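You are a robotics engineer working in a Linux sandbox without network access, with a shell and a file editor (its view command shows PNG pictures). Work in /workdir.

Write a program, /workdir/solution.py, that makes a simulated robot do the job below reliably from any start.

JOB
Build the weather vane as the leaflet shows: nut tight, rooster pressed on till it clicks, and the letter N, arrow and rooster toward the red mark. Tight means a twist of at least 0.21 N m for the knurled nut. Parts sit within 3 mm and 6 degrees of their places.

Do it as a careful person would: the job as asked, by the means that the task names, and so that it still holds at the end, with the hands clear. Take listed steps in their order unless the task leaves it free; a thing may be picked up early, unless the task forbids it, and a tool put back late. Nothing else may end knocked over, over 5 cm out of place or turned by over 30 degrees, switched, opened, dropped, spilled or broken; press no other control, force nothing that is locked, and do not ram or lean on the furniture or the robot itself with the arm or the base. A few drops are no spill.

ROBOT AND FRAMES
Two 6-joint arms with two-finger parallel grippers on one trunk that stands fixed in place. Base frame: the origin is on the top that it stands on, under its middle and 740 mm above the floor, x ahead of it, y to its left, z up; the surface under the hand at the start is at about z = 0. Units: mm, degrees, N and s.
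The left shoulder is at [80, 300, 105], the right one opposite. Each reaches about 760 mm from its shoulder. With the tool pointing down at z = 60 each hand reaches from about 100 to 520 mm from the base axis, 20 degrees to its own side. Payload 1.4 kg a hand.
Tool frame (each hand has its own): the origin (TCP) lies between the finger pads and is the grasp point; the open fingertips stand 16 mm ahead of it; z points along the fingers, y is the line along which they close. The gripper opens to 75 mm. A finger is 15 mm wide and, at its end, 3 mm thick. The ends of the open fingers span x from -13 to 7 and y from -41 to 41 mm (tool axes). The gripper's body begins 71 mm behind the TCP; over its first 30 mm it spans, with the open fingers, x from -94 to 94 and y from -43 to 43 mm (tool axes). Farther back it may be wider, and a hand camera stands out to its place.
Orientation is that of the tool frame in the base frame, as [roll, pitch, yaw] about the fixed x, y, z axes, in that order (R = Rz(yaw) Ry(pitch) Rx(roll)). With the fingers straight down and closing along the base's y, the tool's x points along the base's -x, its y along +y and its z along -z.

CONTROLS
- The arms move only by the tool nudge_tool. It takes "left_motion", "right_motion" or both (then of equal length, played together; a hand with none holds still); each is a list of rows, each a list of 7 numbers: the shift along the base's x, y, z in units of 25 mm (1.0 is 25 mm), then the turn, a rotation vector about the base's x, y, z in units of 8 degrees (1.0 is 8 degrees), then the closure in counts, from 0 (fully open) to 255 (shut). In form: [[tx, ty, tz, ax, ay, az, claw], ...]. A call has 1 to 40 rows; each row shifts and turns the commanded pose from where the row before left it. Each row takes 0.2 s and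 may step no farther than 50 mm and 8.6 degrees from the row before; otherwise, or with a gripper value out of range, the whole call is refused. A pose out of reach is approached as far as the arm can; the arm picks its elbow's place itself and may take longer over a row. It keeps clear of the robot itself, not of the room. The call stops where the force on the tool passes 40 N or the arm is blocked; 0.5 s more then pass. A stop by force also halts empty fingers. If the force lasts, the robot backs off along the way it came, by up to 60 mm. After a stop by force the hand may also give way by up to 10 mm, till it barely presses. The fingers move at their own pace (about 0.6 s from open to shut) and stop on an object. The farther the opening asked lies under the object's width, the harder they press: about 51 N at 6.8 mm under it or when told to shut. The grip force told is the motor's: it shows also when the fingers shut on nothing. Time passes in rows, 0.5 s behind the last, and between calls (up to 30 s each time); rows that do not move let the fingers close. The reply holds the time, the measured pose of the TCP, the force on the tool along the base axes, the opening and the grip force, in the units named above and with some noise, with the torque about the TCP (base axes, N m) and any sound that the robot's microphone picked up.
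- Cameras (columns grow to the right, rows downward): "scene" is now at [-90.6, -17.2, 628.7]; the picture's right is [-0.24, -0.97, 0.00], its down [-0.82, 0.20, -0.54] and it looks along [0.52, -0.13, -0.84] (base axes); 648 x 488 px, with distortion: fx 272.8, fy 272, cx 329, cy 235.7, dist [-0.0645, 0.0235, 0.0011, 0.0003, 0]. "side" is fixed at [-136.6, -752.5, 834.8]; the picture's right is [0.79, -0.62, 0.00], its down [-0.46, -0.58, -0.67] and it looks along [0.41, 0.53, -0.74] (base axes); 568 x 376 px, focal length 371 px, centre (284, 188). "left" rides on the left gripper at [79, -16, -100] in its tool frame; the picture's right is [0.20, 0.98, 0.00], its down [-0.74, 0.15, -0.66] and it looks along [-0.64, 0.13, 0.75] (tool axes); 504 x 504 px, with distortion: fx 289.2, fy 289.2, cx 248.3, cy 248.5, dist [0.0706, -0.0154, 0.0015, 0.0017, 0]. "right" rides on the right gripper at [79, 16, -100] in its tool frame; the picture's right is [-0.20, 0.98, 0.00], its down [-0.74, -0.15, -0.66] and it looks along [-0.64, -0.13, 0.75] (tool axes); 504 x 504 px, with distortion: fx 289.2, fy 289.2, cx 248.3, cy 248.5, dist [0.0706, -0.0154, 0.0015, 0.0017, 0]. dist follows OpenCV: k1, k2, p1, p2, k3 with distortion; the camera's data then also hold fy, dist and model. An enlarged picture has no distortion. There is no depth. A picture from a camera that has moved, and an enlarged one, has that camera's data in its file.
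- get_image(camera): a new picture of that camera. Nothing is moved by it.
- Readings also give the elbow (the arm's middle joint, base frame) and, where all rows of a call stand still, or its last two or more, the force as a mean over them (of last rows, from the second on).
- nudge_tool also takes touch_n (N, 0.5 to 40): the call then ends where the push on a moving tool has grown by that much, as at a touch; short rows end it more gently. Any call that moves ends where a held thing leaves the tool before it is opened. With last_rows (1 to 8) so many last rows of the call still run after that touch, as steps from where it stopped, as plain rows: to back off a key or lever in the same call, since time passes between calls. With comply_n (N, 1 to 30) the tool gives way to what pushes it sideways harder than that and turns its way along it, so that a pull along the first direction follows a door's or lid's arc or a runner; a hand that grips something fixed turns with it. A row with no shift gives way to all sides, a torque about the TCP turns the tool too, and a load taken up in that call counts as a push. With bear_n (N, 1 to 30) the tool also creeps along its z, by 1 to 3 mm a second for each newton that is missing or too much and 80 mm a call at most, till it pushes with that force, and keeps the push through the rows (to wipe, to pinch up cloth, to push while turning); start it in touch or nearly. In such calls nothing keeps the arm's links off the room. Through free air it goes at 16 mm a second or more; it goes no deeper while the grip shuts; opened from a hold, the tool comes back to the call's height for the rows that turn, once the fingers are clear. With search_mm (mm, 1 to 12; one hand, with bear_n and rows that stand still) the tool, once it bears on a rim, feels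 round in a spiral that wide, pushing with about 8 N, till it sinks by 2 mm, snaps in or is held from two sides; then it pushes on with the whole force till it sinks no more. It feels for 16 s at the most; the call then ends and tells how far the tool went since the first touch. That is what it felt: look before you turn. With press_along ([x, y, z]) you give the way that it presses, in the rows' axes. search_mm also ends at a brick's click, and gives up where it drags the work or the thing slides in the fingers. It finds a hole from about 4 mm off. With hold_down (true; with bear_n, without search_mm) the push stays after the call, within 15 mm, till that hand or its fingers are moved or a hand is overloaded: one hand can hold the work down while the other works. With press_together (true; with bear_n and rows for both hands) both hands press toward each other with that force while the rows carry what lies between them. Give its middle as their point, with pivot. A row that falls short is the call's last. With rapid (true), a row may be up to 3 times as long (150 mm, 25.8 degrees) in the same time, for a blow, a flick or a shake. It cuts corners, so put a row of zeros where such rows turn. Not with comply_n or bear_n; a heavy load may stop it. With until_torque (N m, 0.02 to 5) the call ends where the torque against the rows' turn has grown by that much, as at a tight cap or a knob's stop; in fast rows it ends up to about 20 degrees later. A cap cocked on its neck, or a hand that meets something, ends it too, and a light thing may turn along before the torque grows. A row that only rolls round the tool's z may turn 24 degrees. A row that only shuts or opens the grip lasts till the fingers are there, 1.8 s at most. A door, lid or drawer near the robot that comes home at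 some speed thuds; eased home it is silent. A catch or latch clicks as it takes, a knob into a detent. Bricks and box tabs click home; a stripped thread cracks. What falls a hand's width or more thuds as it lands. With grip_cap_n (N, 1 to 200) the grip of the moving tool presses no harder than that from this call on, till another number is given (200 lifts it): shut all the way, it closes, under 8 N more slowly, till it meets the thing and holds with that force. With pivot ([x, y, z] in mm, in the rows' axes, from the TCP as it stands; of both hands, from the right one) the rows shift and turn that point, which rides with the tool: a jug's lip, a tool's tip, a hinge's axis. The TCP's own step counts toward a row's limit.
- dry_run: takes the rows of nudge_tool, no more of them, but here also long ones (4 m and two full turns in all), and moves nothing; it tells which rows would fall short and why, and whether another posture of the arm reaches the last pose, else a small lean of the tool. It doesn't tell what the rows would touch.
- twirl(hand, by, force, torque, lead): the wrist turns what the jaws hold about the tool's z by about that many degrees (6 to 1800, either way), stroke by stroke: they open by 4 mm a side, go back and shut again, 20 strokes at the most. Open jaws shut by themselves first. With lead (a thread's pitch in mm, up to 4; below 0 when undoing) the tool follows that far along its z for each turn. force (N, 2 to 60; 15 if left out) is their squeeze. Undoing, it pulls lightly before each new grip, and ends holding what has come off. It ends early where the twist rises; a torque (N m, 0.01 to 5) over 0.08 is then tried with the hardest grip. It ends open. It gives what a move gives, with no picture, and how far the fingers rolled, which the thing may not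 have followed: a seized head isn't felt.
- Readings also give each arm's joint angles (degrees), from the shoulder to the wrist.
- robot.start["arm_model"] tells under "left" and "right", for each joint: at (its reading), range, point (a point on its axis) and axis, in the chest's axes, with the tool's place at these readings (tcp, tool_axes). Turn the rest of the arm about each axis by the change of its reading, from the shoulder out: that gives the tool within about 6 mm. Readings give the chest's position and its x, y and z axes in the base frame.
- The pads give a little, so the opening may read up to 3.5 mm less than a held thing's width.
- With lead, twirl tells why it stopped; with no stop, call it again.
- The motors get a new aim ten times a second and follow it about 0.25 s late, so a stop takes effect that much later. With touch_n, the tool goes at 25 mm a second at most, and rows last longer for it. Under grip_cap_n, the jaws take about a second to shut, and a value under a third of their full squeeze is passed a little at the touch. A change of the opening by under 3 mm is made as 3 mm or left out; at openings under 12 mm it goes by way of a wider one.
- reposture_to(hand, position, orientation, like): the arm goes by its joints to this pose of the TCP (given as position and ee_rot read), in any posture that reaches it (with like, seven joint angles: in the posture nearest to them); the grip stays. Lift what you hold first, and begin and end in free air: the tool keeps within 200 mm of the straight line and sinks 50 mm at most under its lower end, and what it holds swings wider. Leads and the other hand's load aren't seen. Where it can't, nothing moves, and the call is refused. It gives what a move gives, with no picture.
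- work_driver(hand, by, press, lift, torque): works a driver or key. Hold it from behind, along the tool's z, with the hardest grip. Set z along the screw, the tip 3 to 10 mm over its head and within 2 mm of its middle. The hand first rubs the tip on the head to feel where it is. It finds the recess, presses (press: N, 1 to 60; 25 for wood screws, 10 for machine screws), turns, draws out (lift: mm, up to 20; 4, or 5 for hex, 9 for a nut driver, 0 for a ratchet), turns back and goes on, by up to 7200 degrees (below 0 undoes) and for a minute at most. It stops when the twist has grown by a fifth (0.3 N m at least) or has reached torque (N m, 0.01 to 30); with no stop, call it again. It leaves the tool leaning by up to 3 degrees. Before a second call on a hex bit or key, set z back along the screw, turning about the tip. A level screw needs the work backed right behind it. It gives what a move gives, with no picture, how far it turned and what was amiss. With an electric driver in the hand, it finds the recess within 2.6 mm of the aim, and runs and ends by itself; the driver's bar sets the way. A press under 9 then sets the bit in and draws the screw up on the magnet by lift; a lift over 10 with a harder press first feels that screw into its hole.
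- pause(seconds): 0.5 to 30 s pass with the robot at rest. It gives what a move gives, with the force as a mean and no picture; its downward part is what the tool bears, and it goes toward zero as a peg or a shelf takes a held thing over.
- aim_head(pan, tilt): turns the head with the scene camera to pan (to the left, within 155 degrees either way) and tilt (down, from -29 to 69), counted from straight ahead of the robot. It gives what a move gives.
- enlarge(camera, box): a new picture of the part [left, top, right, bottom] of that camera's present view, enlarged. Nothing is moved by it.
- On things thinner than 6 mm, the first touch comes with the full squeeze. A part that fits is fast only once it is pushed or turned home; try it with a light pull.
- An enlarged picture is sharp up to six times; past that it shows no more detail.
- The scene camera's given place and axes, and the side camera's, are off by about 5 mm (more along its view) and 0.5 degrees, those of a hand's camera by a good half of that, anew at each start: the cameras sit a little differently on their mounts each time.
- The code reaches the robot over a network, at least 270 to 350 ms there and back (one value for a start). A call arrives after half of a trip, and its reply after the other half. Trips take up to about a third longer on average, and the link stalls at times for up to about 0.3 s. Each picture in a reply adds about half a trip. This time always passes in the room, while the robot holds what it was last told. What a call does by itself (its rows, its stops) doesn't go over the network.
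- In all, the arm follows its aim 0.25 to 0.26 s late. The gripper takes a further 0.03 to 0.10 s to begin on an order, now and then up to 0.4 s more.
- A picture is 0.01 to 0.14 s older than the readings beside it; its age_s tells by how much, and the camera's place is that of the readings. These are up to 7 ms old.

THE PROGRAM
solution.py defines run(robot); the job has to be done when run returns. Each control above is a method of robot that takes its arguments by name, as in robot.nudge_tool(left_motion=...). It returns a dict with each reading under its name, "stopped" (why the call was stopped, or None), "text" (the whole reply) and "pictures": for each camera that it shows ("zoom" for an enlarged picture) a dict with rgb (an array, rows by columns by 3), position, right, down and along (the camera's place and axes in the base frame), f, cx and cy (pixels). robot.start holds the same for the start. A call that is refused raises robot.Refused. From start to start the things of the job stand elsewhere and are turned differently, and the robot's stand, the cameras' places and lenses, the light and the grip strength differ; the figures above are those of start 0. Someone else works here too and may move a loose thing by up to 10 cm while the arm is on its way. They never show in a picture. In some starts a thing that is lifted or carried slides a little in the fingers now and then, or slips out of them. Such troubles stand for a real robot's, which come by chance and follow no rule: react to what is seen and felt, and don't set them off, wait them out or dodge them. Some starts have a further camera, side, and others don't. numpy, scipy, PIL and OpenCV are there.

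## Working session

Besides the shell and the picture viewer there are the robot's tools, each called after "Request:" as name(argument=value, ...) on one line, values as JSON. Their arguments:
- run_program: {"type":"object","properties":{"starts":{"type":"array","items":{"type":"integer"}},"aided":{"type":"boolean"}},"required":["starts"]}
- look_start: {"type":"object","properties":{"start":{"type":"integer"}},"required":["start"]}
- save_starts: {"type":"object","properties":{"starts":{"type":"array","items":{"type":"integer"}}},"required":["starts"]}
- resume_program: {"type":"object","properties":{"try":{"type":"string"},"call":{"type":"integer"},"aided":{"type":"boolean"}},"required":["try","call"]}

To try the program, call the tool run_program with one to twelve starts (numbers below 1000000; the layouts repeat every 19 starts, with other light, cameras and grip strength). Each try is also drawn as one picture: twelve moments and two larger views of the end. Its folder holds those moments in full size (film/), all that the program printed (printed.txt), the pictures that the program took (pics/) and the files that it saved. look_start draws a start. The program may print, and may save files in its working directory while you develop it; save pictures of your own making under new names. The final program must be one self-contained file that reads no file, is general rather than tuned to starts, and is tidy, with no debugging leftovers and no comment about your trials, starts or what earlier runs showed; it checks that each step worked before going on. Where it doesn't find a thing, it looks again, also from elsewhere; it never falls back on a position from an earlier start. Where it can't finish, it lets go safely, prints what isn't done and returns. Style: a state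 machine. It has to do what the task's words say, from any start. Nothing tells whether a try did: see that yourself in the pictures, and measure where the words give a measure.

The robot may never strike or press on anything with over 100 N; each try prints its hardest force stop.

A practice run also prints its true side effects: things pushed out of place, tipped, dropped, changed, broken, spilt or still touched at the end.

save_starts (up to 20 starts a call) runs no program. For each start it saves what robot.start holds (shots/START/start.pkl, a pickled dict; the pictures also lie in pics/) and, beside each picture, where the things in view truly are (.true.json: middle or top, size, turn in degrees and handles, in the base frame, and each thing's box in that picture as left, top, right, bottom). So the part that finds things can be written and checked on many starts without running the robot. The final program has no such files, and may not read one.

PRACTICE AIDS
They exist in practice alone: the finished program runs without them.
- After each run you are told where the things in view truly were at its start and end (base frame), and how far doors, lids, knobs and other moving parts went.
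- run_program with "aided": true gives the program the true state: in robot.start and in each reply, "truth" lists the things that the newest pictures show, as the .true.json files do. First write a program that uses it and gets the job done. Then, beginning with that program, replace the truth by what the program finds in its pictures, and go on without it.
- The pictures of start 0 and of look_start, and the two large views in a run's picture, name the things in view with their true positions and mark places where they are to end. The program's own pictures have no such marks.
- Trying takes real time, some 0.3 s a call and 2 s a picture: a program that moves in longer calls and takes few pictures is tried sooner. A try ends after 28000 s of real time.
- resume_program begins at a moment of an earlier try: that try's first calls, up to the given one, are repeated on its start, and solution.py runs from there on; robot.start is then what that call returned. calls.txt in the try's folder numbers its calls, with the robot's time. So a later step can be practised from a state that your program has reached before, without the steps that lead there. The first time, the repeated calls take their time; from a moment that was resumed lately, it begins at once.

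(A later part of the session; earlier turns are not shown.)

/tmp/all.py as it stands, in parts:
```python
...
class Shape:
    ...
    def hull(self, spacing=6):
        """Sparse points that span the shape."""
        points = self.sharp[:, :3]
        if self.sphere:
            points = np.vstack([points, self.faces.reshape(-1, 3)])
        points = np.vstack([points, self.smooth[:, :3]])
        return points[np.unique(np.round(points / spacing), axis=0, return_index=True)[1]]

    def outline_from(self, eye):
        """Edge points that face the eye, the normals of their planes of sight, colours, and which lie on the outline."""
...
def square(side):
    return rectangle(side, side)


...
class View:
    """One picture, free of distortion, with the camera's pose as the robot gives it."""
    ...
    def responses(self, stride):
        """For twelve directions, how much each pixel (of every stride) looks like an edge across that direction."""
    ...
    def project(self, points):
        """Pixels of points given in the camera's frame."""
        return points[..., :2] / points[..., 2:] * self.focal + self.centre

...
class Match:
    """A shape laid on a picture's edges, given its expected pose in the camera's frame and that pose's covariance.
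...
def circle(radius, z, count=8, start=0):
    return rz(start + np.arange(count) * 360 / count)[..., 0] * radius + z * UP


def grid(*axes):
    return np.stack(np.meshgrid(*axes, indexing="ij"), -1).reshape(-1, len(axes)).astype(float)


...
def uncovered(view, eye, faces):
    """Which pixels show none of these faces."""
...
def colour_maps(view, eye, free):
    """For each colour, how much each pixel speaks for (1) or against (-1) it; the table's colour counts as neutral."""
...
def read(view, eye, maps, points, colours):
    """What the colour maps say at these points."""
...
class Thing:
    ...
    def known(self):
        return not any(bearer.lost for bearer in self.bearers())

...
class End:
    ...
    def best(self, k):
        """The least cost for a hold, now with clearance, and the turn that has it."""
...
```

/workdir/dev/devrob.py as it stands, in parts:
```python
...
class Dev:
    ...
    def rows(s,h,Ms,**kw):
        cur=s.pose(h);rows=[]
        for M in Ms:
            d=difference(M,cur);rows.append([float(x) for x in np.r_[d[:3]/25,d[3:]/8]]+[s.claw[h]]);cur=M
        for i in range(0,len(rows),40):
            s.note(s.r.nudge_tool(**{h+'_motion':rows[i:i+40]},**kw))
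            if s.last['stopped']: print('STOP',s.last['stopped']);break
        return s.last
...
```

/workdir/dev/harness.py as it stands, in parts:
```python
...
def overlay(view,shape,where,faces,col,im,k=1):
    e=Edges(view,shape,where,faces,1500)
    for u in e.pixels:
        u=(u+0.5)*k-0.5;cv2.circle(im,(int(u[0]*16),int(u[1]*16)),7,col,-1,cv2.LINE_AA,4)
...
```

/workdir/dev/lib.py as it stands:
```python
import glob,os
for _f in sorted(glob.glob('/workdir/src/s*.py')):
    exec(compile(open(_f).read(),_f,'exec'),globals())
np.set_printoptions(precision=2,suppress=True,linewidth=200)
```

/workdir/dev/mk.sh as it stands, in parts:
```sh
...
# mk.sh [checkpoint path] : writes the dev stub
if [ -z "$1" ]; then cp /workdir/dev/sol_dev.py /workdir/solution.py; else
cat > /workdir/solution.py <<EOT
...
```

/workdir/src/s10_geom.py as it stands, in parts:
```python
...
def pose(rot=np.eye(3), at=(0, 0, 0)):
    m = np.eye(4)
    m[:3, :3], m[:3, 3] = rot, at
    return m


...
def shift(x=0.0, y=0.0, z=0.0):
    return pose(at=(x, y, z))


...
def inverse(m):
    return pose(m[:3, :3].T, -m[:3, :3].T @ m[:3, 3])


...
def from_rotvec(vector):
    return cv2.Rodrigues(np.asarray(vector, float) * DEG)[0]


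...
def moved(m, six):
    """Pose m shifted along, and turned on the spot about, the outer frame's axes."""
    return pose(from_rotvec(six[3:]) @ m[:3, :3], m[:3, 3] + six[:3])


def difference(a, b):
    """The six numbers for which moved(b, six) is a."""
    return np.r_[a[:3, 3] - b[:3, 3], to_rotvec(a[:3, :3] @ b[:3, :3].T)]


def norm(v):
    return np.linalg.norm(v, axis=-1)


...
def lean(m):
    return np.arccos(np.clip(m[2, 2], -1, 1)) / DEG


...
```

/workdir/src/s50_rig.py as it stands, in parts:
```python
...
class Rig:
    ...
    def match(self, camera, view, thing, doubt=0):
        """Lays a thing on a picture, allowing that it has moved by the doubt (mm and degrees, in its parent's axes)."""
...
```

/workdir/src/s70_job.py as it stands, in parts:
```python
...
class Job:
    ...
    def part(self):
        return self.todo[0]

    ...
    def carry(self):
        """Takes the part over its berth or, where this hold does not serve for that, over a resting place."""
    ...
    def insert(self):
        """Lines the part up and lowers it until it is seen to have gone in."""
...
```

Request:
run_program(starts=[57,62,65,70,73,74], aided=true)

```text
start 57: the program ran to its end; ended at 536 s after 282 calls; force stops 0; side effects: none; picture: runs/033_start57/film.png
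truly, at the start (base frame, mm): vane mast middle [314.0, 95.0, 115.0], turned -99.0 degrees; spacer sleeve middle [161.0, 5.0, 13.0], turned 146.0 degrees; large copper ball middle [164.0, -115.0, 25.0], turned 89.0 degrees; compass cross middle [379.0, -433.0, 12.0], turned -101.0 degrees; north letter middle [242.0, 217.0, 41.0], turned -99.0 degrees; east letter middle [224.0, 99.0, 41.0], turned -99.0 degrees; south letter middle [251.0, 276.0, 41.0], turned -99.0 degrees; west letter middle [233.0, 158.0, 41.0], turned -99.0 degrees; small copper ball middle [157.0, -261.0, 16.0], turned 141.0 degrees; vane arrow middle [534.0, 23.0, 23.0], turned 82.0 degrees; knurled nut middle [52.0, -500.0, 7.0], turned 145.0 degrees; copper rooster middle [335.0, 232.0, 70.0], turned -99.0 degrees; arrow stand middle [450.0, 170.0, 16.0], turned -90.0 degrees; letter holder middle [282.0, 181.0, 22.0], turned -99.0 degrees; weather vane leaflet middle [632.0, -455.0, 133.0], turned -96.0 degrees; porch watering can middle [690.0, 300.0, 151.0], turned -85.0 degrees
truly, at the end (base frame, mm): vane mast middle [415.0, -2.0, 19.0], turned 51.0 degrees; spacer sleeve middle [196.0, -4.0, 14.0], turned 149.0 degrees; large copper ball middle [164.0, -115.0, 25.0], turned 89.0 degrees; compass cross middle [379.0, -433.0, 12.0], turned -101.0 degrees; north letter middle [294.0, 150.0, 11.0], turned -116.0 degrees; east letter middle [249.0, -41.0, 3.0], turned 20.0 degrees; south letter middle [306.0, 269.0, 11.0], turned -102.0 degrees; west letter middle [237.0, 170.0, 29.0], turned 136.0 degrees; small copper ball middle [157.0, -261.0, 16.0], turned 141.0 degrees; vane arrow middle [530.0, 25.0, 23.0], turned 82.0 degrees; knurled nut middle [246.0, -340.0, 7.0],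 turned -147.0 degrees; copper rooster middle [335.0, 232.0, 70.0], turned -99.0 degrees; letter holder middle [282.0, 181.0, 22.0], turned -99.0 degrees; weather vane leaflet middle [632.0, -455.0, 133.0], turned -96.0 degrees
mast s210 [318. -57. 109.] ([415.0, -2.0, 19.0], 99) 4; S s112 [297. 236. 137.] ([306.0, 269.0, 11.0], 91) 4; N s137 [293. 128.  97.] ([257.0, 165.0, 36.0], 0) 4; W s111 [269. 101. 123.] ([237.0, 170.0, 29.0], 94) 4; E s285 [258. -95. 174.] ([249.0, -41.0, 3.0], 90) 4; rooster FAIL the rooster is not where it was; arrow s35 [515.  20.  40.] ([530.0, 25.0, 23.0], 0) 4; sleeve s156 [232. -28. 148.] ([196.0, -4.0, 14.0], 90) 4; nut s288 [ 293. -392.  161.] ([246.0, -340.0, 7.0], 0) 4;

start 62: the program ran to its end; ended at 555 s after 265 calls; force stops 0; side effects: none; picture: runs/033_start62/film.png
truly, at the start (base frame, mm): vane mast middle [331.0, -62.0, 115.0], turned -98.0 degrees; spacer sleeve middle [227.0, -223.0, 13.0], turned -88.0 degrees; large copper ball middle [186.0, -587.0, 25.0], turned 31.0 degrees; compass cross middle [360.0, -498.0, 12.0], turned 100.0 degrees; north letter middle [258.0, 60.0, 41.0], turned -98.0 degrees; east letter middle [240.0, -59.0, 41.0], turned -98.0 degrees; south letter middle [266.0, 119.0, 41.0], turned -98.0 degrees; west letter middle [249.0, 1.0, 41.0], turned -98.0 degrees; small copper ball middle [275.0, -680.0, 16.0], turned -79.0 degrees; vane arrow middle [535.0, 59.0, 23.0], turned -91.0 degrees; knurled nut middle [43.0, -445.0, 7.0], turned -15.0 degrees; copper rooster middle [351.0, 76.0, 70.0], turned -98.0 degrees; arrow stand middle [450.0, 20.0, 16.0], turned -90.0 degrees; weather vane leaflet middle [668.0, -461.0, 133.0], turned -86.0 degrees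; letter holder middle [298.0, 24.0, 22.0], turned -98.0 degrees; porch watering can middle [690.0, 150.0, 151.0], turned -85.0 degrees
truly, at the end (base frame, mm): vane mast middle [340.0, -250.0, 128.0], turned -180.0 degrees; spacer sleeve middle [227.0, -223.0, 13.0], turned -88.0 degrees; large copper ball middle [186.0, -587.0, 25.0], turned 31.0 degrees; compass cross middle [356.0, -569.0, 12.0], turned 102.0 degrees; north letter middle [297.0, 43.0, 11.0], turned -96.0 degrees; east letter middle [240.0, -59.0, 41.0], turned -99.0 degrees; south letter middle [277.0, -1.0, 11.0], turned -8.0 degrees; west letter middle [279.0, -107.0, 9.0], turned 164.0 degrees; small copper ball middle [471.0, -889.0, 16.0], turned -77.0 degrees; vane arrow middle [535.0, 59.0, 23.0], turned -91.0 degrees; knurled nut middle [199.0, -490.0, 7.0], turned 27.0 degrees; copper rooster middle [348.0, 65.0, 43.0], turned -97.0 degrees; weather vane leaflet middle [668.0, -461.0, 133.0], turned -86.0 degrees
S s189 [300.  32. 117.] ([277.0, -2.0, 11.0], 91) 4; N s97 [298.  14. 111.] ([297.0, 43.0, 11.0], 90) 4; W s161 [308. -77. 135.] ([279.0, -107.0, 9.0], 103) 4; E FAIL the left arm stopped: the held thing left the tool; rooster s76 [344.  35.  88.] ([348.0, 65.0, 43.0], 48) 4; large ball FAIL no hand can bring the large ball to its place; small ball s195 [ 302. -597.  169.] ([471.0, -889.0, 16.0], 0) 4; sleeve FAIL no hand can bring the sleeve to its place; nut s257 [ 219. -466.   75.] ([199.0, -490.0, 7.0], 0) 4; cross FAIL the cross is not where it was;

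start 65: the program ran to its end; ended at 520 s after 272 calls; force stops 0; side effects: none; picture: runs/033_start65/film.png
truly, at the start (base frame, mm): vane mast middle [366.0, 111.0, 115.0], turned -84.0 degrees; spacer sleeve middle [389.0, -513.0, 13.0], turned -149.0 degrees; large copper ball middle [171.0, -436.0, 25.0], turned 154.0 degrees; compass cross middle [452.0, -281.0, 12.0], turned -39.0 degrees; north letter middle [265.0, 211.0, 41.0], turned -84.0 degrees; east letter middle [278.0, 92.0, 41.0], turned -84.0 degrees; south letter middle [258.0, 270.0, 41.0], turned -84.0 degrees; west letter middle [271.0, 151.0, 41.0], turned -84.0 degrees; small copper ball middle [154.0, -322.0, 16.0], turned 61.0 degrees; vane arrow middle [315.0, 12.0, 23.0], turned -176.0 degrees; knurled nut middle [253.0, -275.0, 7.0], turned -66.0 degrees; copper rooster middle [351.0, 250.0, 70.0], turned -84.0 degrees; letter holder middle [313.0, 186.0, 22.0], turned -84.0 degrees; arrow stand middle [500.0, 170.0, 16.0], turned -90.0 degrees; weather vane leaflet middle [698.0, -452.0, 133.0], turned -90.0 degrees; porch watering can middle [740.0, 300.0, 151.0], turned -85.0 degrees
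truly, at the end (base frame, mm): vane mast middle [431.0, 74.0, 115.0], turned -80.0 degrees; spacer sleeve middle [413.0, -456.0, 14.0], turned -99.0 degrees; large copper ball middle [171.0, -436.0, 25.0], turned 154.0 degrees; compass cross middle [452.0, -281.0, 12.0], turned -39.0 degrees; north letter middle [233.0, 177.0, 3.0], turned 10.0 degrees; east letter middle [344.0, 48.0, 41.0], turned -80.0 degrees; south letter middle [377.0, 177.0, 11.0], turned -116.0 degrees; west letter middle [334.0, 108.0, 41.0], turned -80.0 degrees; small copper ball middle [154.0, -322.0, 16.0], turned 61.0 degrees; vane arrow middle [336.0, -93.0, 26.0], turned -159.0 degrees; knurled nut middle [246.0, -249.0, 7.0], turned -147.0 degrees; copper rooster middle [394.0, 209.0, 69.0], turned -80.0 degrees; letter holder middle [372.0, 145.0, 22.0], turned -80.0 degrees
mast FAIL the right arm stopped: the held thing left the tool; S s163 [316. 199. 129.] ([320.0, 218.0, 11.0], 91) 4; N s94 [284. 162. 123.] ([252.0, 159.0, 9.0], 95) 4; W s18 [281. 157.  55.] ([334.0, 108.0, 41.0], 0) 4; E FAIL the E is not where it was; rooster FAIL the rooster is not where it was; arrow s122 [353. -60. 119.] ([336.0, -93.0, 26.0], 90) 4; sleeve s153 [ 413. -419.  122.] ([413.0, -456.0, 14.0], 90) 4; nut s173 [ 287. -234.  186.] ([246.0, -249.0, 7.0], 180) 4;

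start 70: the program ran to its end; ended at 632 s after 312 calls; force stops 0; side effects: none; picture: runs/033_start70/film.png
truly, at the start (base frame, mm): vane mast middle [388.0, 126.0, 115.0], turned -81.0 degrees; spacer sleeve middle [307.0, -465.0, 13.0], turned -149.0 degrees; large copper ball middle [433.0, -286.0, 25.0], turned -65.0 degrees; compass cross middle [183.0, -98.0, 12.0], turned -19.0 degrees; north letter middle [282.0, 220.0, 41.0], turned -81.0 degrees; east letter middle [301.0, 102.0, 41.0], turned -81.0 degrees; south letter middle [272.0, 279.0, 41.0], turned -81.0 degrees; west letter middle [291.0, 161.0, 41.0], turned -81.0 degrees; small copper ball middle [251.0, -287.0, 16.0], turned 75.0 degrees; vane arrow middle [506.0, -12.0, 23.0], turned 103.0 degrees; knurled nut middle [399.0, -424.0, 7.0], turned -104.0 degrees; copper rooster middle [366.0, 263.0, 70.0], turned -81.0 degrees; letter holder middle [331.0, 198.0, 22.0], turned -81.0 degrees; arrow stand middle [500.0, 170.0, 16.0], turned -90.0 degrees; weather vane leaflet middle [669.0, -374.0, 133.0], turned -85.0 degrees; porch watering can middle [740.0, 300.0, 151.0], turned -85.0 degrees
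truly, at the end (base frame, mm): vane mast middle [390.0, -100.0, 128.0], turned -90.0 degrees; spacer sleeve middle [307.0, -465.0, 13.0], turned -149.0 degrees; large copper ball middle [433.0, -286.0, 25.0], turned -65.0 degrees; compass cross middle [193.0, -66.0, 12.0], turned -19.0 degrees; north letter middle [396.0, 75.0, 10.0], turned -150.0 degrees; east letter middle [240.0, 87.0, 3.0], turned -75.0 degrees; south letter middle [330.0, 244.0, 11.0], turned -118.0 degrees; west letter middle [319.0, 134.0, 11.0], turned -85.0 degrees; small copper ball middle [224.0, -137.0, 20.0], turned 171.0 degrees; vane arrow middle [506.0, -12.0, 23.0], turned 103.0 degrees; knurled nut middle [384.0, -421.0, 7.0], turned -104.0 degrees; copper rooster middle [358.0, 305.0, 48.0], turned -82.0 degrees; letter holder middle [331.0, 198.0, 22.0], turned -81.0 degrees; arrow stand middle [500.0, 170.0, 16.0], turned -90.0 degrees
S s124 [316. 220. 112.] ([330.0, 244.0, 11.0], 91) 4; N s290 [436.  22. 208.] ([396.0, 75.0, 10.0], 77) 4; W s74 [298. 132. 111.] ([295.0, 137.0, 52.0], 14) 4; E s81 [283.  68.  91.] ([240.0, 87.0, 3.0], 90) 4; rooster s64 [374. 220.  82.] ([358.0, 305.0, 48.0], 65) 4; large ball FAIL no hand can bring the large ball to its place; small ball s219 [ 311. -223.  206.] ([220.0, -131.0, 20.0], 72) 4; sleeve FAIL no hand can bring the sleeve to its place; nut s56 [ 372. -412.   70.] ([384.0, -421.0, 7.0], 0) 4; cross s81 [197. -63.  75.] ([193.0, -66.0, 12.0], 0) 4;

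start 73: the program ran to its end; ended at 565 s after 299 calls; force stops 0; side effects: none; picture: runs/033_start73/film.png
truly, at the start (base frame, mm): vane mast middle [349.0, 200.0, 115.0], turned -93.0 degrees; spacer sleeve middle [305.0, -415.0, 13.0], turned -43.0 degrees; large copper ball middle [120.0, -147.0, 25.0], turned 143.0 degrees; compass cross middle [420.0, -196.0, 12.0], turned 99.0 degrees; north letter middle [265.0, 315.0, 41.0], turned -93.0 degrees; east letter middle [258.0, 195.0, 41.0], turned -93.0 degrees; south letter middle [269.0, 375.0, 41.0], turned -93.0 degrees; west letter middle [262.0, 255.0, 41.0], turned -93.0 degrees; small copper ball middle [260.0, -157.0, 16.0], turned 95.0 degrees; vane arrow middle [567.0, 275.0, 23.0], turned 101.0 degrees; knurled nut middle [423.0, -382.0, 7.0], turned 37.0 degrees; copper rooster middle [357.0, 339.0, 70.0], turned -93.0 degrees; letter holder middle [308.0, 282.0, 22.0], turned -93.0 degrees; arrow stand middle [543.0, 198.0, 16.0], turned -97.0 degrees; weather vane leaflet middle [679.0, -288.0, 133.0], turned -90.0 degrees; porch watering can middle [740.0, 400.0, 151.0], turned -85.0 degrees
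truly, at the end (base frame, mm): vane mast middle [427.0, 180.0, 10.0], turned 41.0 degrees; spacer sleeve middle [310.0, -418.0, 13.0], turned -45.0 degrees; large copper ball middle [120.0, -147.0, 25.0], turned 143.0 degrees; compass cross middle [420.0, -196.0, 12.0], turned 99.0 degrees; north letter middle [350.0, 226.0, 32.0], turned -3.0 degrees; east letter middle [295.0, 133.0, 3.0], turned 45.0 degrees; south letter middle [395.0, 188.0, 8.0], turned 110.0 degrees; west letter middle [393.0, 98.0, 13.0], turned -161.0 degrees; small copper ball middle [260.0, -157.0, 16.0], turned 95.0 degrees; vane arrow middle [500.0, 135.0, 24.0], turned 77.0 degrees; knurled nut middle [456.0, -279.0, 16.0], turned 95.0 degrees; copper rooster middle [406.0, 377.0, 9.0], turned -14.0 degrees; weather vane leaflet middle [679.0, -288.0, 133.0], turned -90.0 degrees; letter holder middle [308.0, 282.0, 22.0], turned -93.0 degrees
mast s155 [337.  83. 106.] ([426.0, 179.0, 10.0], 94) 4; S s296 [367. 166. 166.] ([395.0, 188.0, 8.0], 99) 4; N s259 [341. 202.  70.] ([350.0, 225.0, 33.0], 146) 4; W s221 [366. 123. 139.] ([393.0, 98.0, 13.0], 68) 4; E s144 [285. 158. 136.] ([295.0, 133.0, 3.0], 90) 4; rooster s66 [346. 290.  81.] ([406.0, 377.0, 9.0], 88) 4; arrow s245 [474.  91. 178.] ([500.0, 135.0, 24.0], 2) 4; sleeve s19 [ 303. -415.   34.] ([310.0, -418.0, 13.0], 0) 4; nut s208 [ 445. -234.  155.] ([456.0, -279.0, 16.0], 90) 4;

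start 74: the program ran to its end; ended at 510 s after 235 calls; force stops 0; side effects: none; picture: runs/033_start74/film.png
truly, at the start (base frame, mm): vane mast middle [336.0, 105.0, 115.0], turned -100.0 degrees; spacer sleeve middle [533.0, -64.0, 13.0], turned 166.0 degrees; large copper ball middle [199.0, -526.0, 25.0], turned 113.0 degrees; compass cross middle [447.0, -284.0, 12.0], turned 86.0 degrees; north letter middle [267.0, 229.0, 41.0], turned -100.0 degrees; east letter middle [245.0, 111.0, 41.0], turned -100.0 degrees; south letter middle [278.0, 288.0, 41.0], turned -100.0 degrees; west letter middle [256.0, 170.0, 41.0], turned -100.0 degrees; small copper ball middle [361.0, -468.0, 16.0], turned -70.0 degrees; vane arrow middle [532.0, 167.0, 24.0], turned -92.0 degrees; knurled nut middle [430.0, -422.0, 7.0], turned 24.0 degrees; copper rooster middle [361.0, 242.0, 70.0], turned -100.0 degrees; letter holder middle [306.0, 192.0, 22.0], turned -100.0 degrees; arrow stand middle [498.0, 96.0, 16.0], turned -70.0 degrees; weather vane leaflet middle [697.0, -420.0, 133.0], turned -95.0 degrees; porch watering can middle [740.0, 300.0, 151.0], turned -85.0 degrees
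truly, at the end (base frame, mm): 
S FAIL the left arm stopped: the held thing left the tool; N s163 [323. 116.  92.] ([290.0, 158.0, 36.0], 0) 4; W s176 [348.  68. 137.] ([307.0, 45.0, 17.0], 83) 4; E s228 [273. -44. 144.] ([326.0, 12.0, 3.0], 90) 4; rooster FAIL the rooster is not where it was; large ball FAIL no hand can bring the large ball to its place; small ball s191 [ 396. -413.  151.] None 0; sleeve FAIL no hand can bring the sleeve to its place; nut s240 [ 414. -309.  201.] None 0; cross s21 [ 433. -286.   31.] None 0;
```

```bash
cd /workdir; cat > /tmp/t.py <<'EOF'
import sys,glob;sys.path.insert(0,'/workdir/dev')
from harness import *
ims=[]
for f in sorted(glob.glob('/workdir/runs/033*/drop_*.pkl')):
    d=pickle.load(open(f,'rb'))
    if d['close'] and d['name'] in 'S N W E rooster mast'.split():
        im=cv2.resize(d['close'][0]['rgb'][...,::-1],(256,256),interpolation=cv2.INTER_AREA).copy()
        cv2.putText(im,'%d %s t%d'%(d['start'],d['name'],d['truth']['tilt']),(3,16),0,0.55,(0,0,255),2);ims.append(im)
while len(ims)%7: ims.append(ims[0]*0)
cv2.imwrite('/workdir/v/a.png',np.vstack([np.hstack(ims[k:k+7]) for k in range(0,len(ims),7)]))
EOF
python3 /tmp/t.py
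```

```text
(no output)
```

View /workdir/v/a.png

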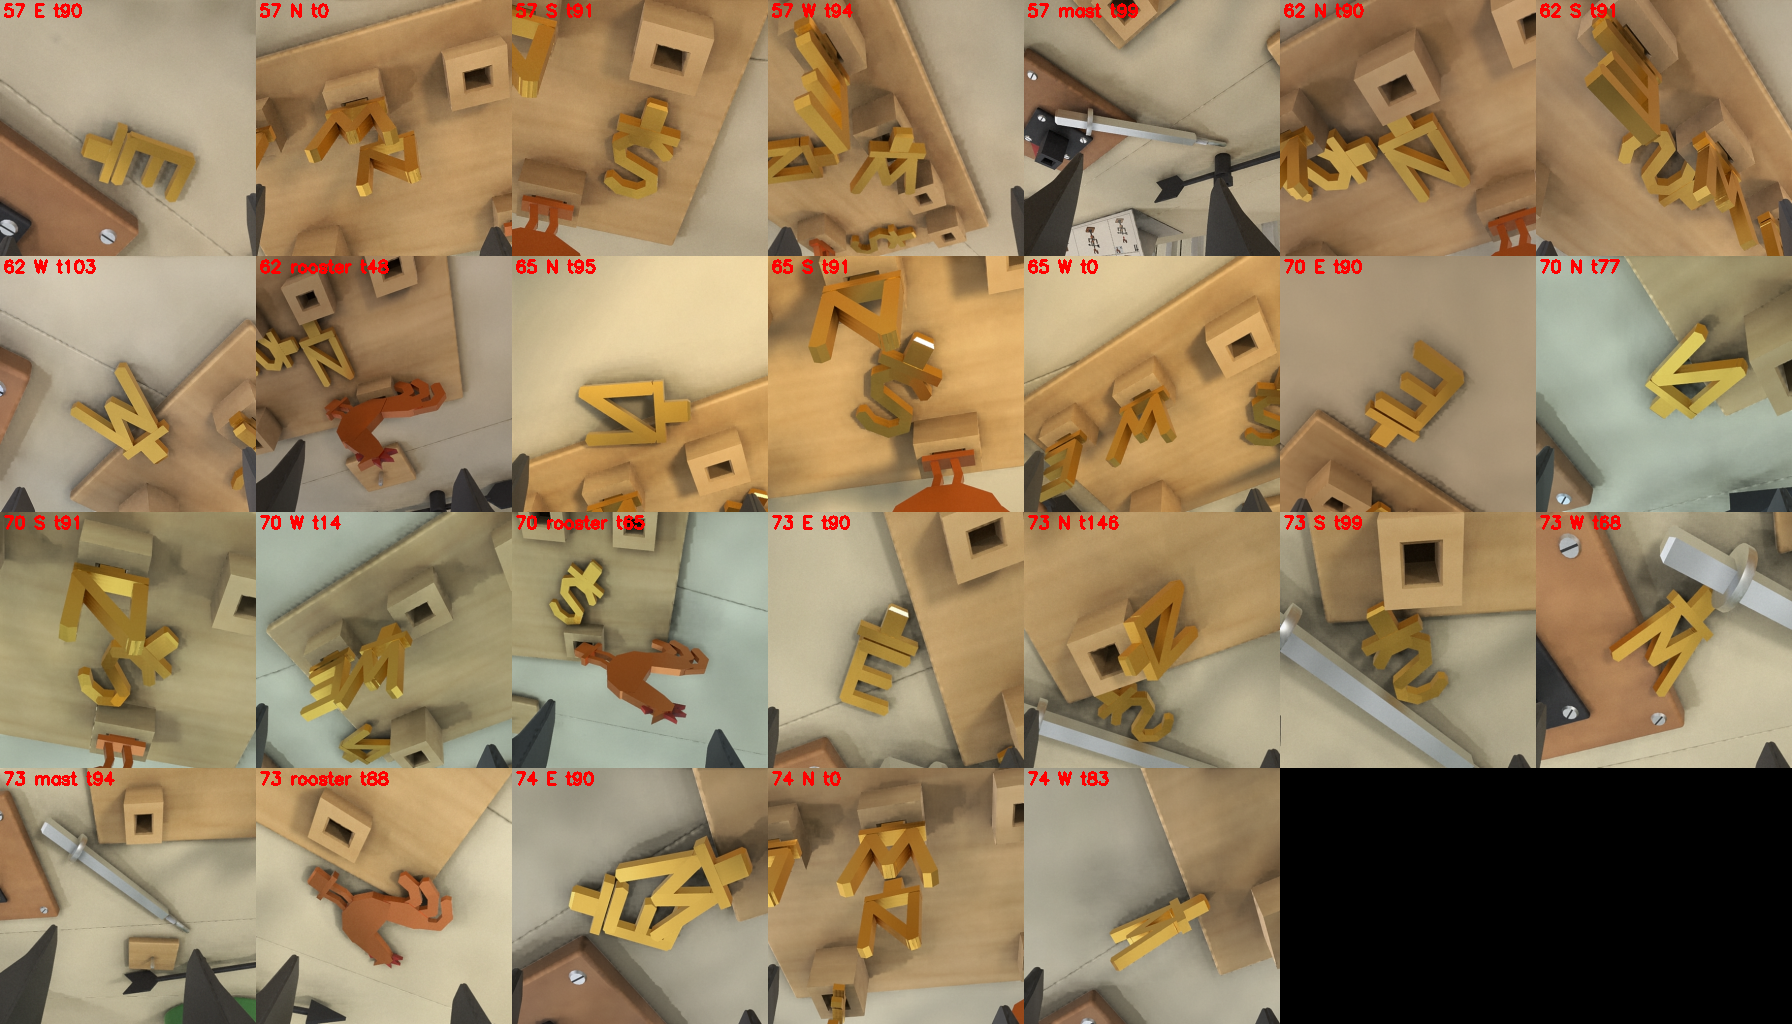

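```bash
cd /workdir && cat > dev/dd.py <<'EOF'
"""Loads the recorded drops."""
from harness import *
import glob
def as_view(s):
    v=View(dict(right=(1,0,0),down=(0,1,0),along=(0,0,1),position=(0,0,0),f=s['focal'][0],fy=s['focal'][1],cx=s['centre'][0]+.5,cy=s['centre'][1]+.5,rgb=s['rgb']));v.valid=s['valid'];return v
def drops(names=None,pattern='0*'):
    for f in sorted(glob.glob('/workdir/runs/%s/drop_*.pkl'%pattern)):
        if names and f[f.rindex('_')+1:-4] not in names: continue
        d=pickle.load(open(f,'rb'))
        if not d['truth']: continue
        for t in d['rig'].things.values(): t.shape=SHAPES[t.name]
        d['tag']='%d %s t%d'%(d['start'],d['name'],d['truth']['tilt']);d['c']=np.array(d['truth']['centre'],float)
        yield d
def known_faces(rig,skip=('can','leaflet')): return np.vstack([carry(t.pose(),t.shape.faces) for t in rig.things.values() if t.known() and t.name not in skip])
def montage(ims,cols,out='/workdir/v/a.png'):
    while len(ims)%cols: ims.append(ims[0]*0)
    cv2.imwrite(out,np.vstack([np.hstack(ims[k:k+cols]) for k in range(0,len(ims),cols)]))
EOF
cat > /tmp/t.py <<'EOF'
import sys;sys.path.insert(0,'/workdir/dev')
from dd import *
ims=[]
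for d in drops('S N W E rooster'.split()):
    if d['name'] in 'E' : continue
    rig=d['rig'];best=None
    for s in d['wide'][1:]:
        v=as_view(s);px=v.project(carry(inverse(s['pose']),d['c']))
        if best is None or norm(px-v.centre)<best[0]: best=(norm(px-v.centre),s,v,px)
    _,s,v,px=best
    maps=colour_maps(v,s['pose'],uncovered(v,s['pose'],np.vstack([s['arms'],known_faces(rig)])))
    free=uncovered(v,s['pose'],np.vstack([s['arms'],known_faces(rig,('can','leaflet','holder','base','stand'))]))
    m=((maps[PARTS[d['name']].colour]*free+1)*127).astype(np.uint8)
    a,b=[cv2.resize(cv2.getRectSubPix(x,(90,90),tuple(map(float,px))),(180,180),interpolation=cv2.INTER_NEAREST) for x in (v.rgb[...,::-1].copy(),cv2.cvtColor(m,cv2.COLOR_GRAY2BGR))]
    cv2.putText(a,d['tag'],(3,16),0,0.5,(0,0,255),1);ims.append(np.hstack([a,b]))
montage(ims,4)
EOF
python3 /tmp/t.py
```

```text
(no output)
```

View /workdir/v/a.png

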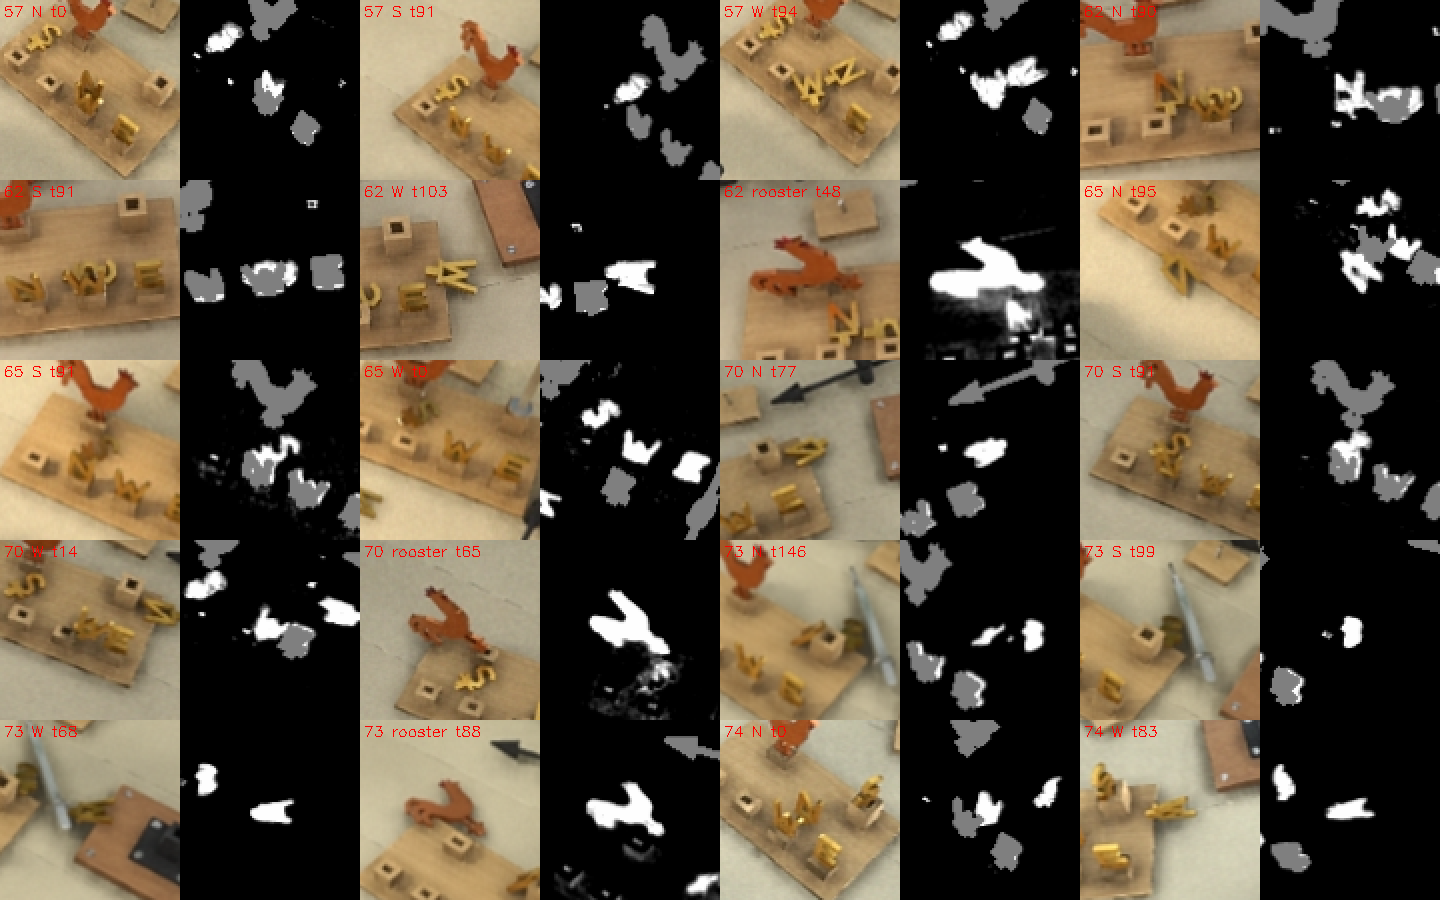

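```bash
cd /workdir && cat > /tmp/new59.py <<'EOF'
GROUNDS = ("base", "holder", "stand")  # flat things on which a part may come to lie


class Site:
    """Pictures of the place where a part seems to lie, sampled at the cells of a box so that many poses can be tried."""

    def __init__(self, part, spot):
        self.part, self.shape, self.sights = part, SHAPES[part.name], []
        self.cell, self.spot = np.clip(part.size / 11, 2, 4.5), np.r_[spot[:2], 0]
        self.reach = int((20 + 0.45 * part.size) / self.cell)
        self.points = self.shape.hull(part.size / 5)
        self.middle = (self.points.min(0) + self.points.max(0)) / 2
        self.span = int(norm(self.points - self.middle).max() / self.cell) + 3
        self.sparse = copy.copy(self.shape)
        self.sparse.sharp, self.sparse.smooth = (rows[::len(self.shape.sharp) // 120 + 1] for rows in (self.shape.sharp, self.shape.smooth))

    def extent(self):
        return self.spot + circle(self.reach * self.cell + self.part.size, 15)

    def add(self, view, eye, faces, free):
        side = np.arange(-self.reach - self.span, self.reach + self.span + 1)
        cells = grid(np.arange(-3, 2 * self.span + self.rise), side, side)[:, ::-1] * self.cell + self.spot
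        wide = np.ones((2 * int(0.6 * self.cell * view.focal[0] / norm(eye[:3, 3] - self.spot)) + 1,) * 2, np.uint8)
        colour = cv2.dilate(colour_maps(view, eye, free)[self.part.colour], wide, iterations=2)
        maps = np.array([(cv2.dilate(response * free, wide) * (0.75 + 0.25 * colour) - 0.25) * free for response in view.responses(1)])
        volume = (read(view, eye, maps, cells, slice(None)) * 100).astype(np.int8).reshape(12, -1, len(side), len(side))
        windows = np.lib.stride_tricks.sliding_window_view(volume, (self.rise, 2 * self.reach + 1, 2 * self.reach + 1), (1, 2, 3))
        self.sights.append((view, inverse(eye), carry(inverse(eye), faces), windows))

    @property
    def rise(self):
        return int(32 / self.cell)

    def best_place(self, rot):
        """The score and the pose of the part's best place when it is turned like this."""
        where = pose(rot, self.spot - np.r_[(rot @ self.middle)[:2], (self.points @ rot[2]).min()])
        total = 0
        for view, eye, _, windows in self.sights:
            points, normals, _, outer = self.sparse.outline_from(inverse(eye @ where)[:3, 3])
            x, y = (eye[:2, :3] @ rot) @ normals.T
            cells = np.round((carry(where, points) - self.spot) / self.cell).astype(int) + (self.span, self.span, 3)
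            total += windows[np.round(np.arctan2(y, x) / DEG / 15).astype(int) % 12, *cells.T[::-1]].sum(0, np.int16)
        z, y, x = np.unravel_index(total.argmax(), total.shape)
        return total.max(), shift(*np.array([x - self.reach, y - self.reach, z]) * self.cell) @ where

    def guesses(self, random):
        """Likely poses, the best first: turns are drawn, mostly near the natural rests, and then near the best so far."""
        rests = np.array([rest[:3, :3] for rest in self.part.rests + [np.eye(4)]])
        rots, found = rz(random.uniform(0, 360, 1500)) @ rests[random.integers(len(rests), size=1500)], []
        spread = random.choice((3, 12, 25, 80), (1500, 1))
        for count, repeats, step in ((100, 7, 7), (40, 10, 3), (8, 0, 0)):
            rots = Rotation.from_rotvec(random.normal(size=(len(rots), 3)) * spread * DEG).as_matrix() @ rots
            ranked, found = sorted(found + [self.best_place(rot) for rot in rots], key=lambda entry: -entry[0]), []
            marks = np.zeros((0, 3, 3))
            for score, where in ranked:
                mark = carry(where, self.marks)
                if len(found) < count and (norm(marks - mark).max(1) > 2.5 * self.cell).all():
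                    found.append((score, where))
                    marks = np.vstack([marks, [mark]])
            rots, spread = np.repeat([where[:3, :3] for _, where in found], repeats, 0), step
        return found

    @property
    def marks(self):
        return self.middle + self.part.size * np.eye(3) * (0 if self.shape.round else 1, 0 if self.shape.round else 1, 1)

    def fit(self, where):
        """The evidence for a pose in all the pictures, the share of its edges that are found, and the refined pose."""
        covariance, matches = np.diag(np.square([self.cell] * 3 + [4, 4, 4])), []
        for view, eye, faces, _ in self.sights:
            turn = np.kron(np.eye(2), eye[:3, :3])
            mine, noise = turn @ covariance @ turn.T, np.diag(np.square([1, 1, 1, 0.5, 0.5, 0.5]))
            matches.append(match := Match(view, self.shape, eye @ where, mine + noise, faces))
            share = mine @ np.linalg.inv(mine + noise)
            where = moved(where, turn.T @ share @ difference(match.pose, eye @ where))
            gain = mine @ np.linalg.inv(np.eye(6) + match.information @ (mine + noise)) @ match.information
            covariance = turn.T @ (mine - gain @ mine) @ turn
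        found, counts = np.array([(match.found, match.count) for match in matches]).T
        return (found - 0.5) @ counts, found @ counts / (counts.sum() + 10), where
EOF
cat > dev/d2.py <<'EOF'
from dd import *
import lib,sys
CUR['robot']=None
if os.path.exists('/tmp/new59.py'): exec(open('/tmp/new59.py').read(),vars(lib))
rng=np.random.default_rng(0);ims=[]
for d in drops(sys.argv[2:]):
    if not d['close']: continue
    rig=d['rig'];part=PARTS[d['name']];t0=time.time()
    site=lib.Site(part,d['c']+rng.uniform(-1,1,3)*12)
    for s in d['close'][:3]:
        v=as_view(s);allf=np.vstack([s['arms'],known_faces(rig)])
        free=uncovered(v,s['pose'],np.vstack([s['arms'],known_faces(rig,('can','leaflet','holder','base','stand'))]))
        site.add(v,s['pose'],allf,free)
    t1=time.time();g=site.guesses(rng);t2=time.time()
    fits=[site.fit(w) for _,w in g];k=int(np.argmax([f[0] for f in fits]));ev,fo,W=fits[k]
    pts=carry(W,site.shape.hull(2));mid=carry(W,site.middle)
    others=[f for f in fits if norm(carry(f[2],site.marks)-carry(W,site.marks)).max()>8]
    print('%-18s k%d ev %.0f found %.2f | other %s | tilt %.0f mid err %s low %.0f | %.0f %.0f %.0f s'%(d['tag'],k,ev,fo,'%.0f %.2f'%max(f[:2] for f in others) if others else '-',lean(W),(mid-d['c']).round(),pts[:,2].min(),t1-t0,t2-t1,time.time()-t2),flush=True)
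    view,eye,faces,_=site.sights[min(1,len(site.sights)-1)];im=view.rgb[...,::-1].copy();overlay(view,site.shape,eye@W,faces,(255,0,0),im)
    im=cv2.resize(im,(256,256),interpolation=cv2.INTER_AREA);cv2.putText(im,d['tag'],(3,16),0,0.55,(0,0,255),2);ims.append(im)
montage(ims,6,'/workdir/v/%s.png'%sys.argv[1])
EOF
cd dev; (timeout 560 python3 d2.py a S N W E > /tmp/a.txt 2>&1 & timeout 560 python3 d2.py b mast rooster arrow sleeve nut smallball cross > /tmp/b.txt 2>&1; wait; cat /tmp/a.txt /tmp/b.txt)
```

```text
57 E t90           k6 ev 590 found 0.87 | other 220 0.63 | tilt 90 mid err [ 6. -0. -1.] low -1 | 0 5 1 s
57 N t0            k4 ev 460 found 0.87 | other 131 0.60 | tilt 1 mid err [ 4.  2. -1.] low 7 | 0 4 1 s
57 S t91           k2 ev 535 found 0.84 | other 54 0.53 | tilt 91 mid err [2. 2. 1.] low 9 | 0 4 1 s
57 W t94           k6 ev 535 found 0.84 | other 532 0.84 | tilt 94 mid err [4. 0. 0.] low 23 | 0 3 1 s
62 N t90           k6 ev 529 found 0.87 | other -143 0.38 | tilt 90 mid err [-2.  1.  0.] low 8 | 0 4 1 s
62 S t91           k3 ev 293 found 0.79 | other - | tilt 91 mid err [-5.  5.  3.] low 11 | 0 4 1 s
62 W t103          k1 ev 549 found 0.87 | other 548 0.87 | tilt 102 mid err [-5.  0.  0.] low -0 | 0 3 1 s
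65 N t95           k4 ev 417 found 0.84 | other 164 0.64 | tilt 95 mid err [-1. -4. -1.] low -1 | 0 4 1 s
65 S t91           k0 ev 457 found 0.79 | other -7 0.49 | tilt 91 mid err [-2. -4.  1.] low 8 | 0 4 1 s
65 W t0            k3 ev 440 found 0.83 | other 434 0.82 | tilt 0 mid err [-2. -5. -1.] low 12 | 0 3 1 s
70 E t90           k5 ev 618 found 0.88 | other 168 0.61 | tilt 90 mid err [ 2.  2. -0.] low -0 | 0 4 1 s
70 N t77           k5 ev 544 found 0.89 | other 226 0.66 | tilt 77 mid err [ 1.  7. -1.] low -0 | 0 4 1 s
70 S t91           k0 ev 454 found 0.81 | other 3 0.50 | tilt 91 mid err [-3.  7.  2.] low 9 | 0 4 1 s
70 W t14           k2 ev 447 found 0.83 | other 446 0.83 | tilt 14 mid err [-1.  4. -0.] low 24 | 0 3 1 s
73 E t90           k2 ev 659 found 0.91 | other 234 0.64 | tilt 91 mid err [-8. -0. -1.] low -1 | 0 4 1 s
73 N t146          k4 ev 528 found 0.88 | other 308 0.72 | tilt 146 mid err [-7.  1. -0.] low 8 | 0 4 1 s
73 S t99           k6 ev 460 found 0.81 | other 45 0.53 | tilt 99 mid err [-7.  1. -0.] low 0 | 0 4 1 s
73 W t68           k2 ev 536 found 0.84 | other 532 0.84 | tilt 68 mid err [-6.  1. -0.] low -0 | 0 4 1 s
74 E t90           k5 ev 418 found 0.75 | other 63 0.54 | tilt 91 mid err [ 0. -3. -1.] low -1 | 0 4 1 s
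74 N t0            k2 ev 508 found 0.85 | other 189 0.63 | tilt 1 mid err [ 3. -2. -3.] low 6 | 0 4 1 s
74 W t83           k1 ev 335 found 0.73 | other 326 0.73 | tilt 83 mid err [ 1. -1. -1.] low -1 | 0 4 1 s
Traceback (most recent call last):
  File "/workdir/dev/d2.py", line 14, in <module>
    t1=time.time();g=site.guesses(rng);t2=time.time()
                     ~~~~~~~~~~~~^^^^^
  File "<string>", line 53, in guesses
  File "<string>", line 42, in best_place
IndexError: index 59 is out of bounds for axis 3 with size 59
```

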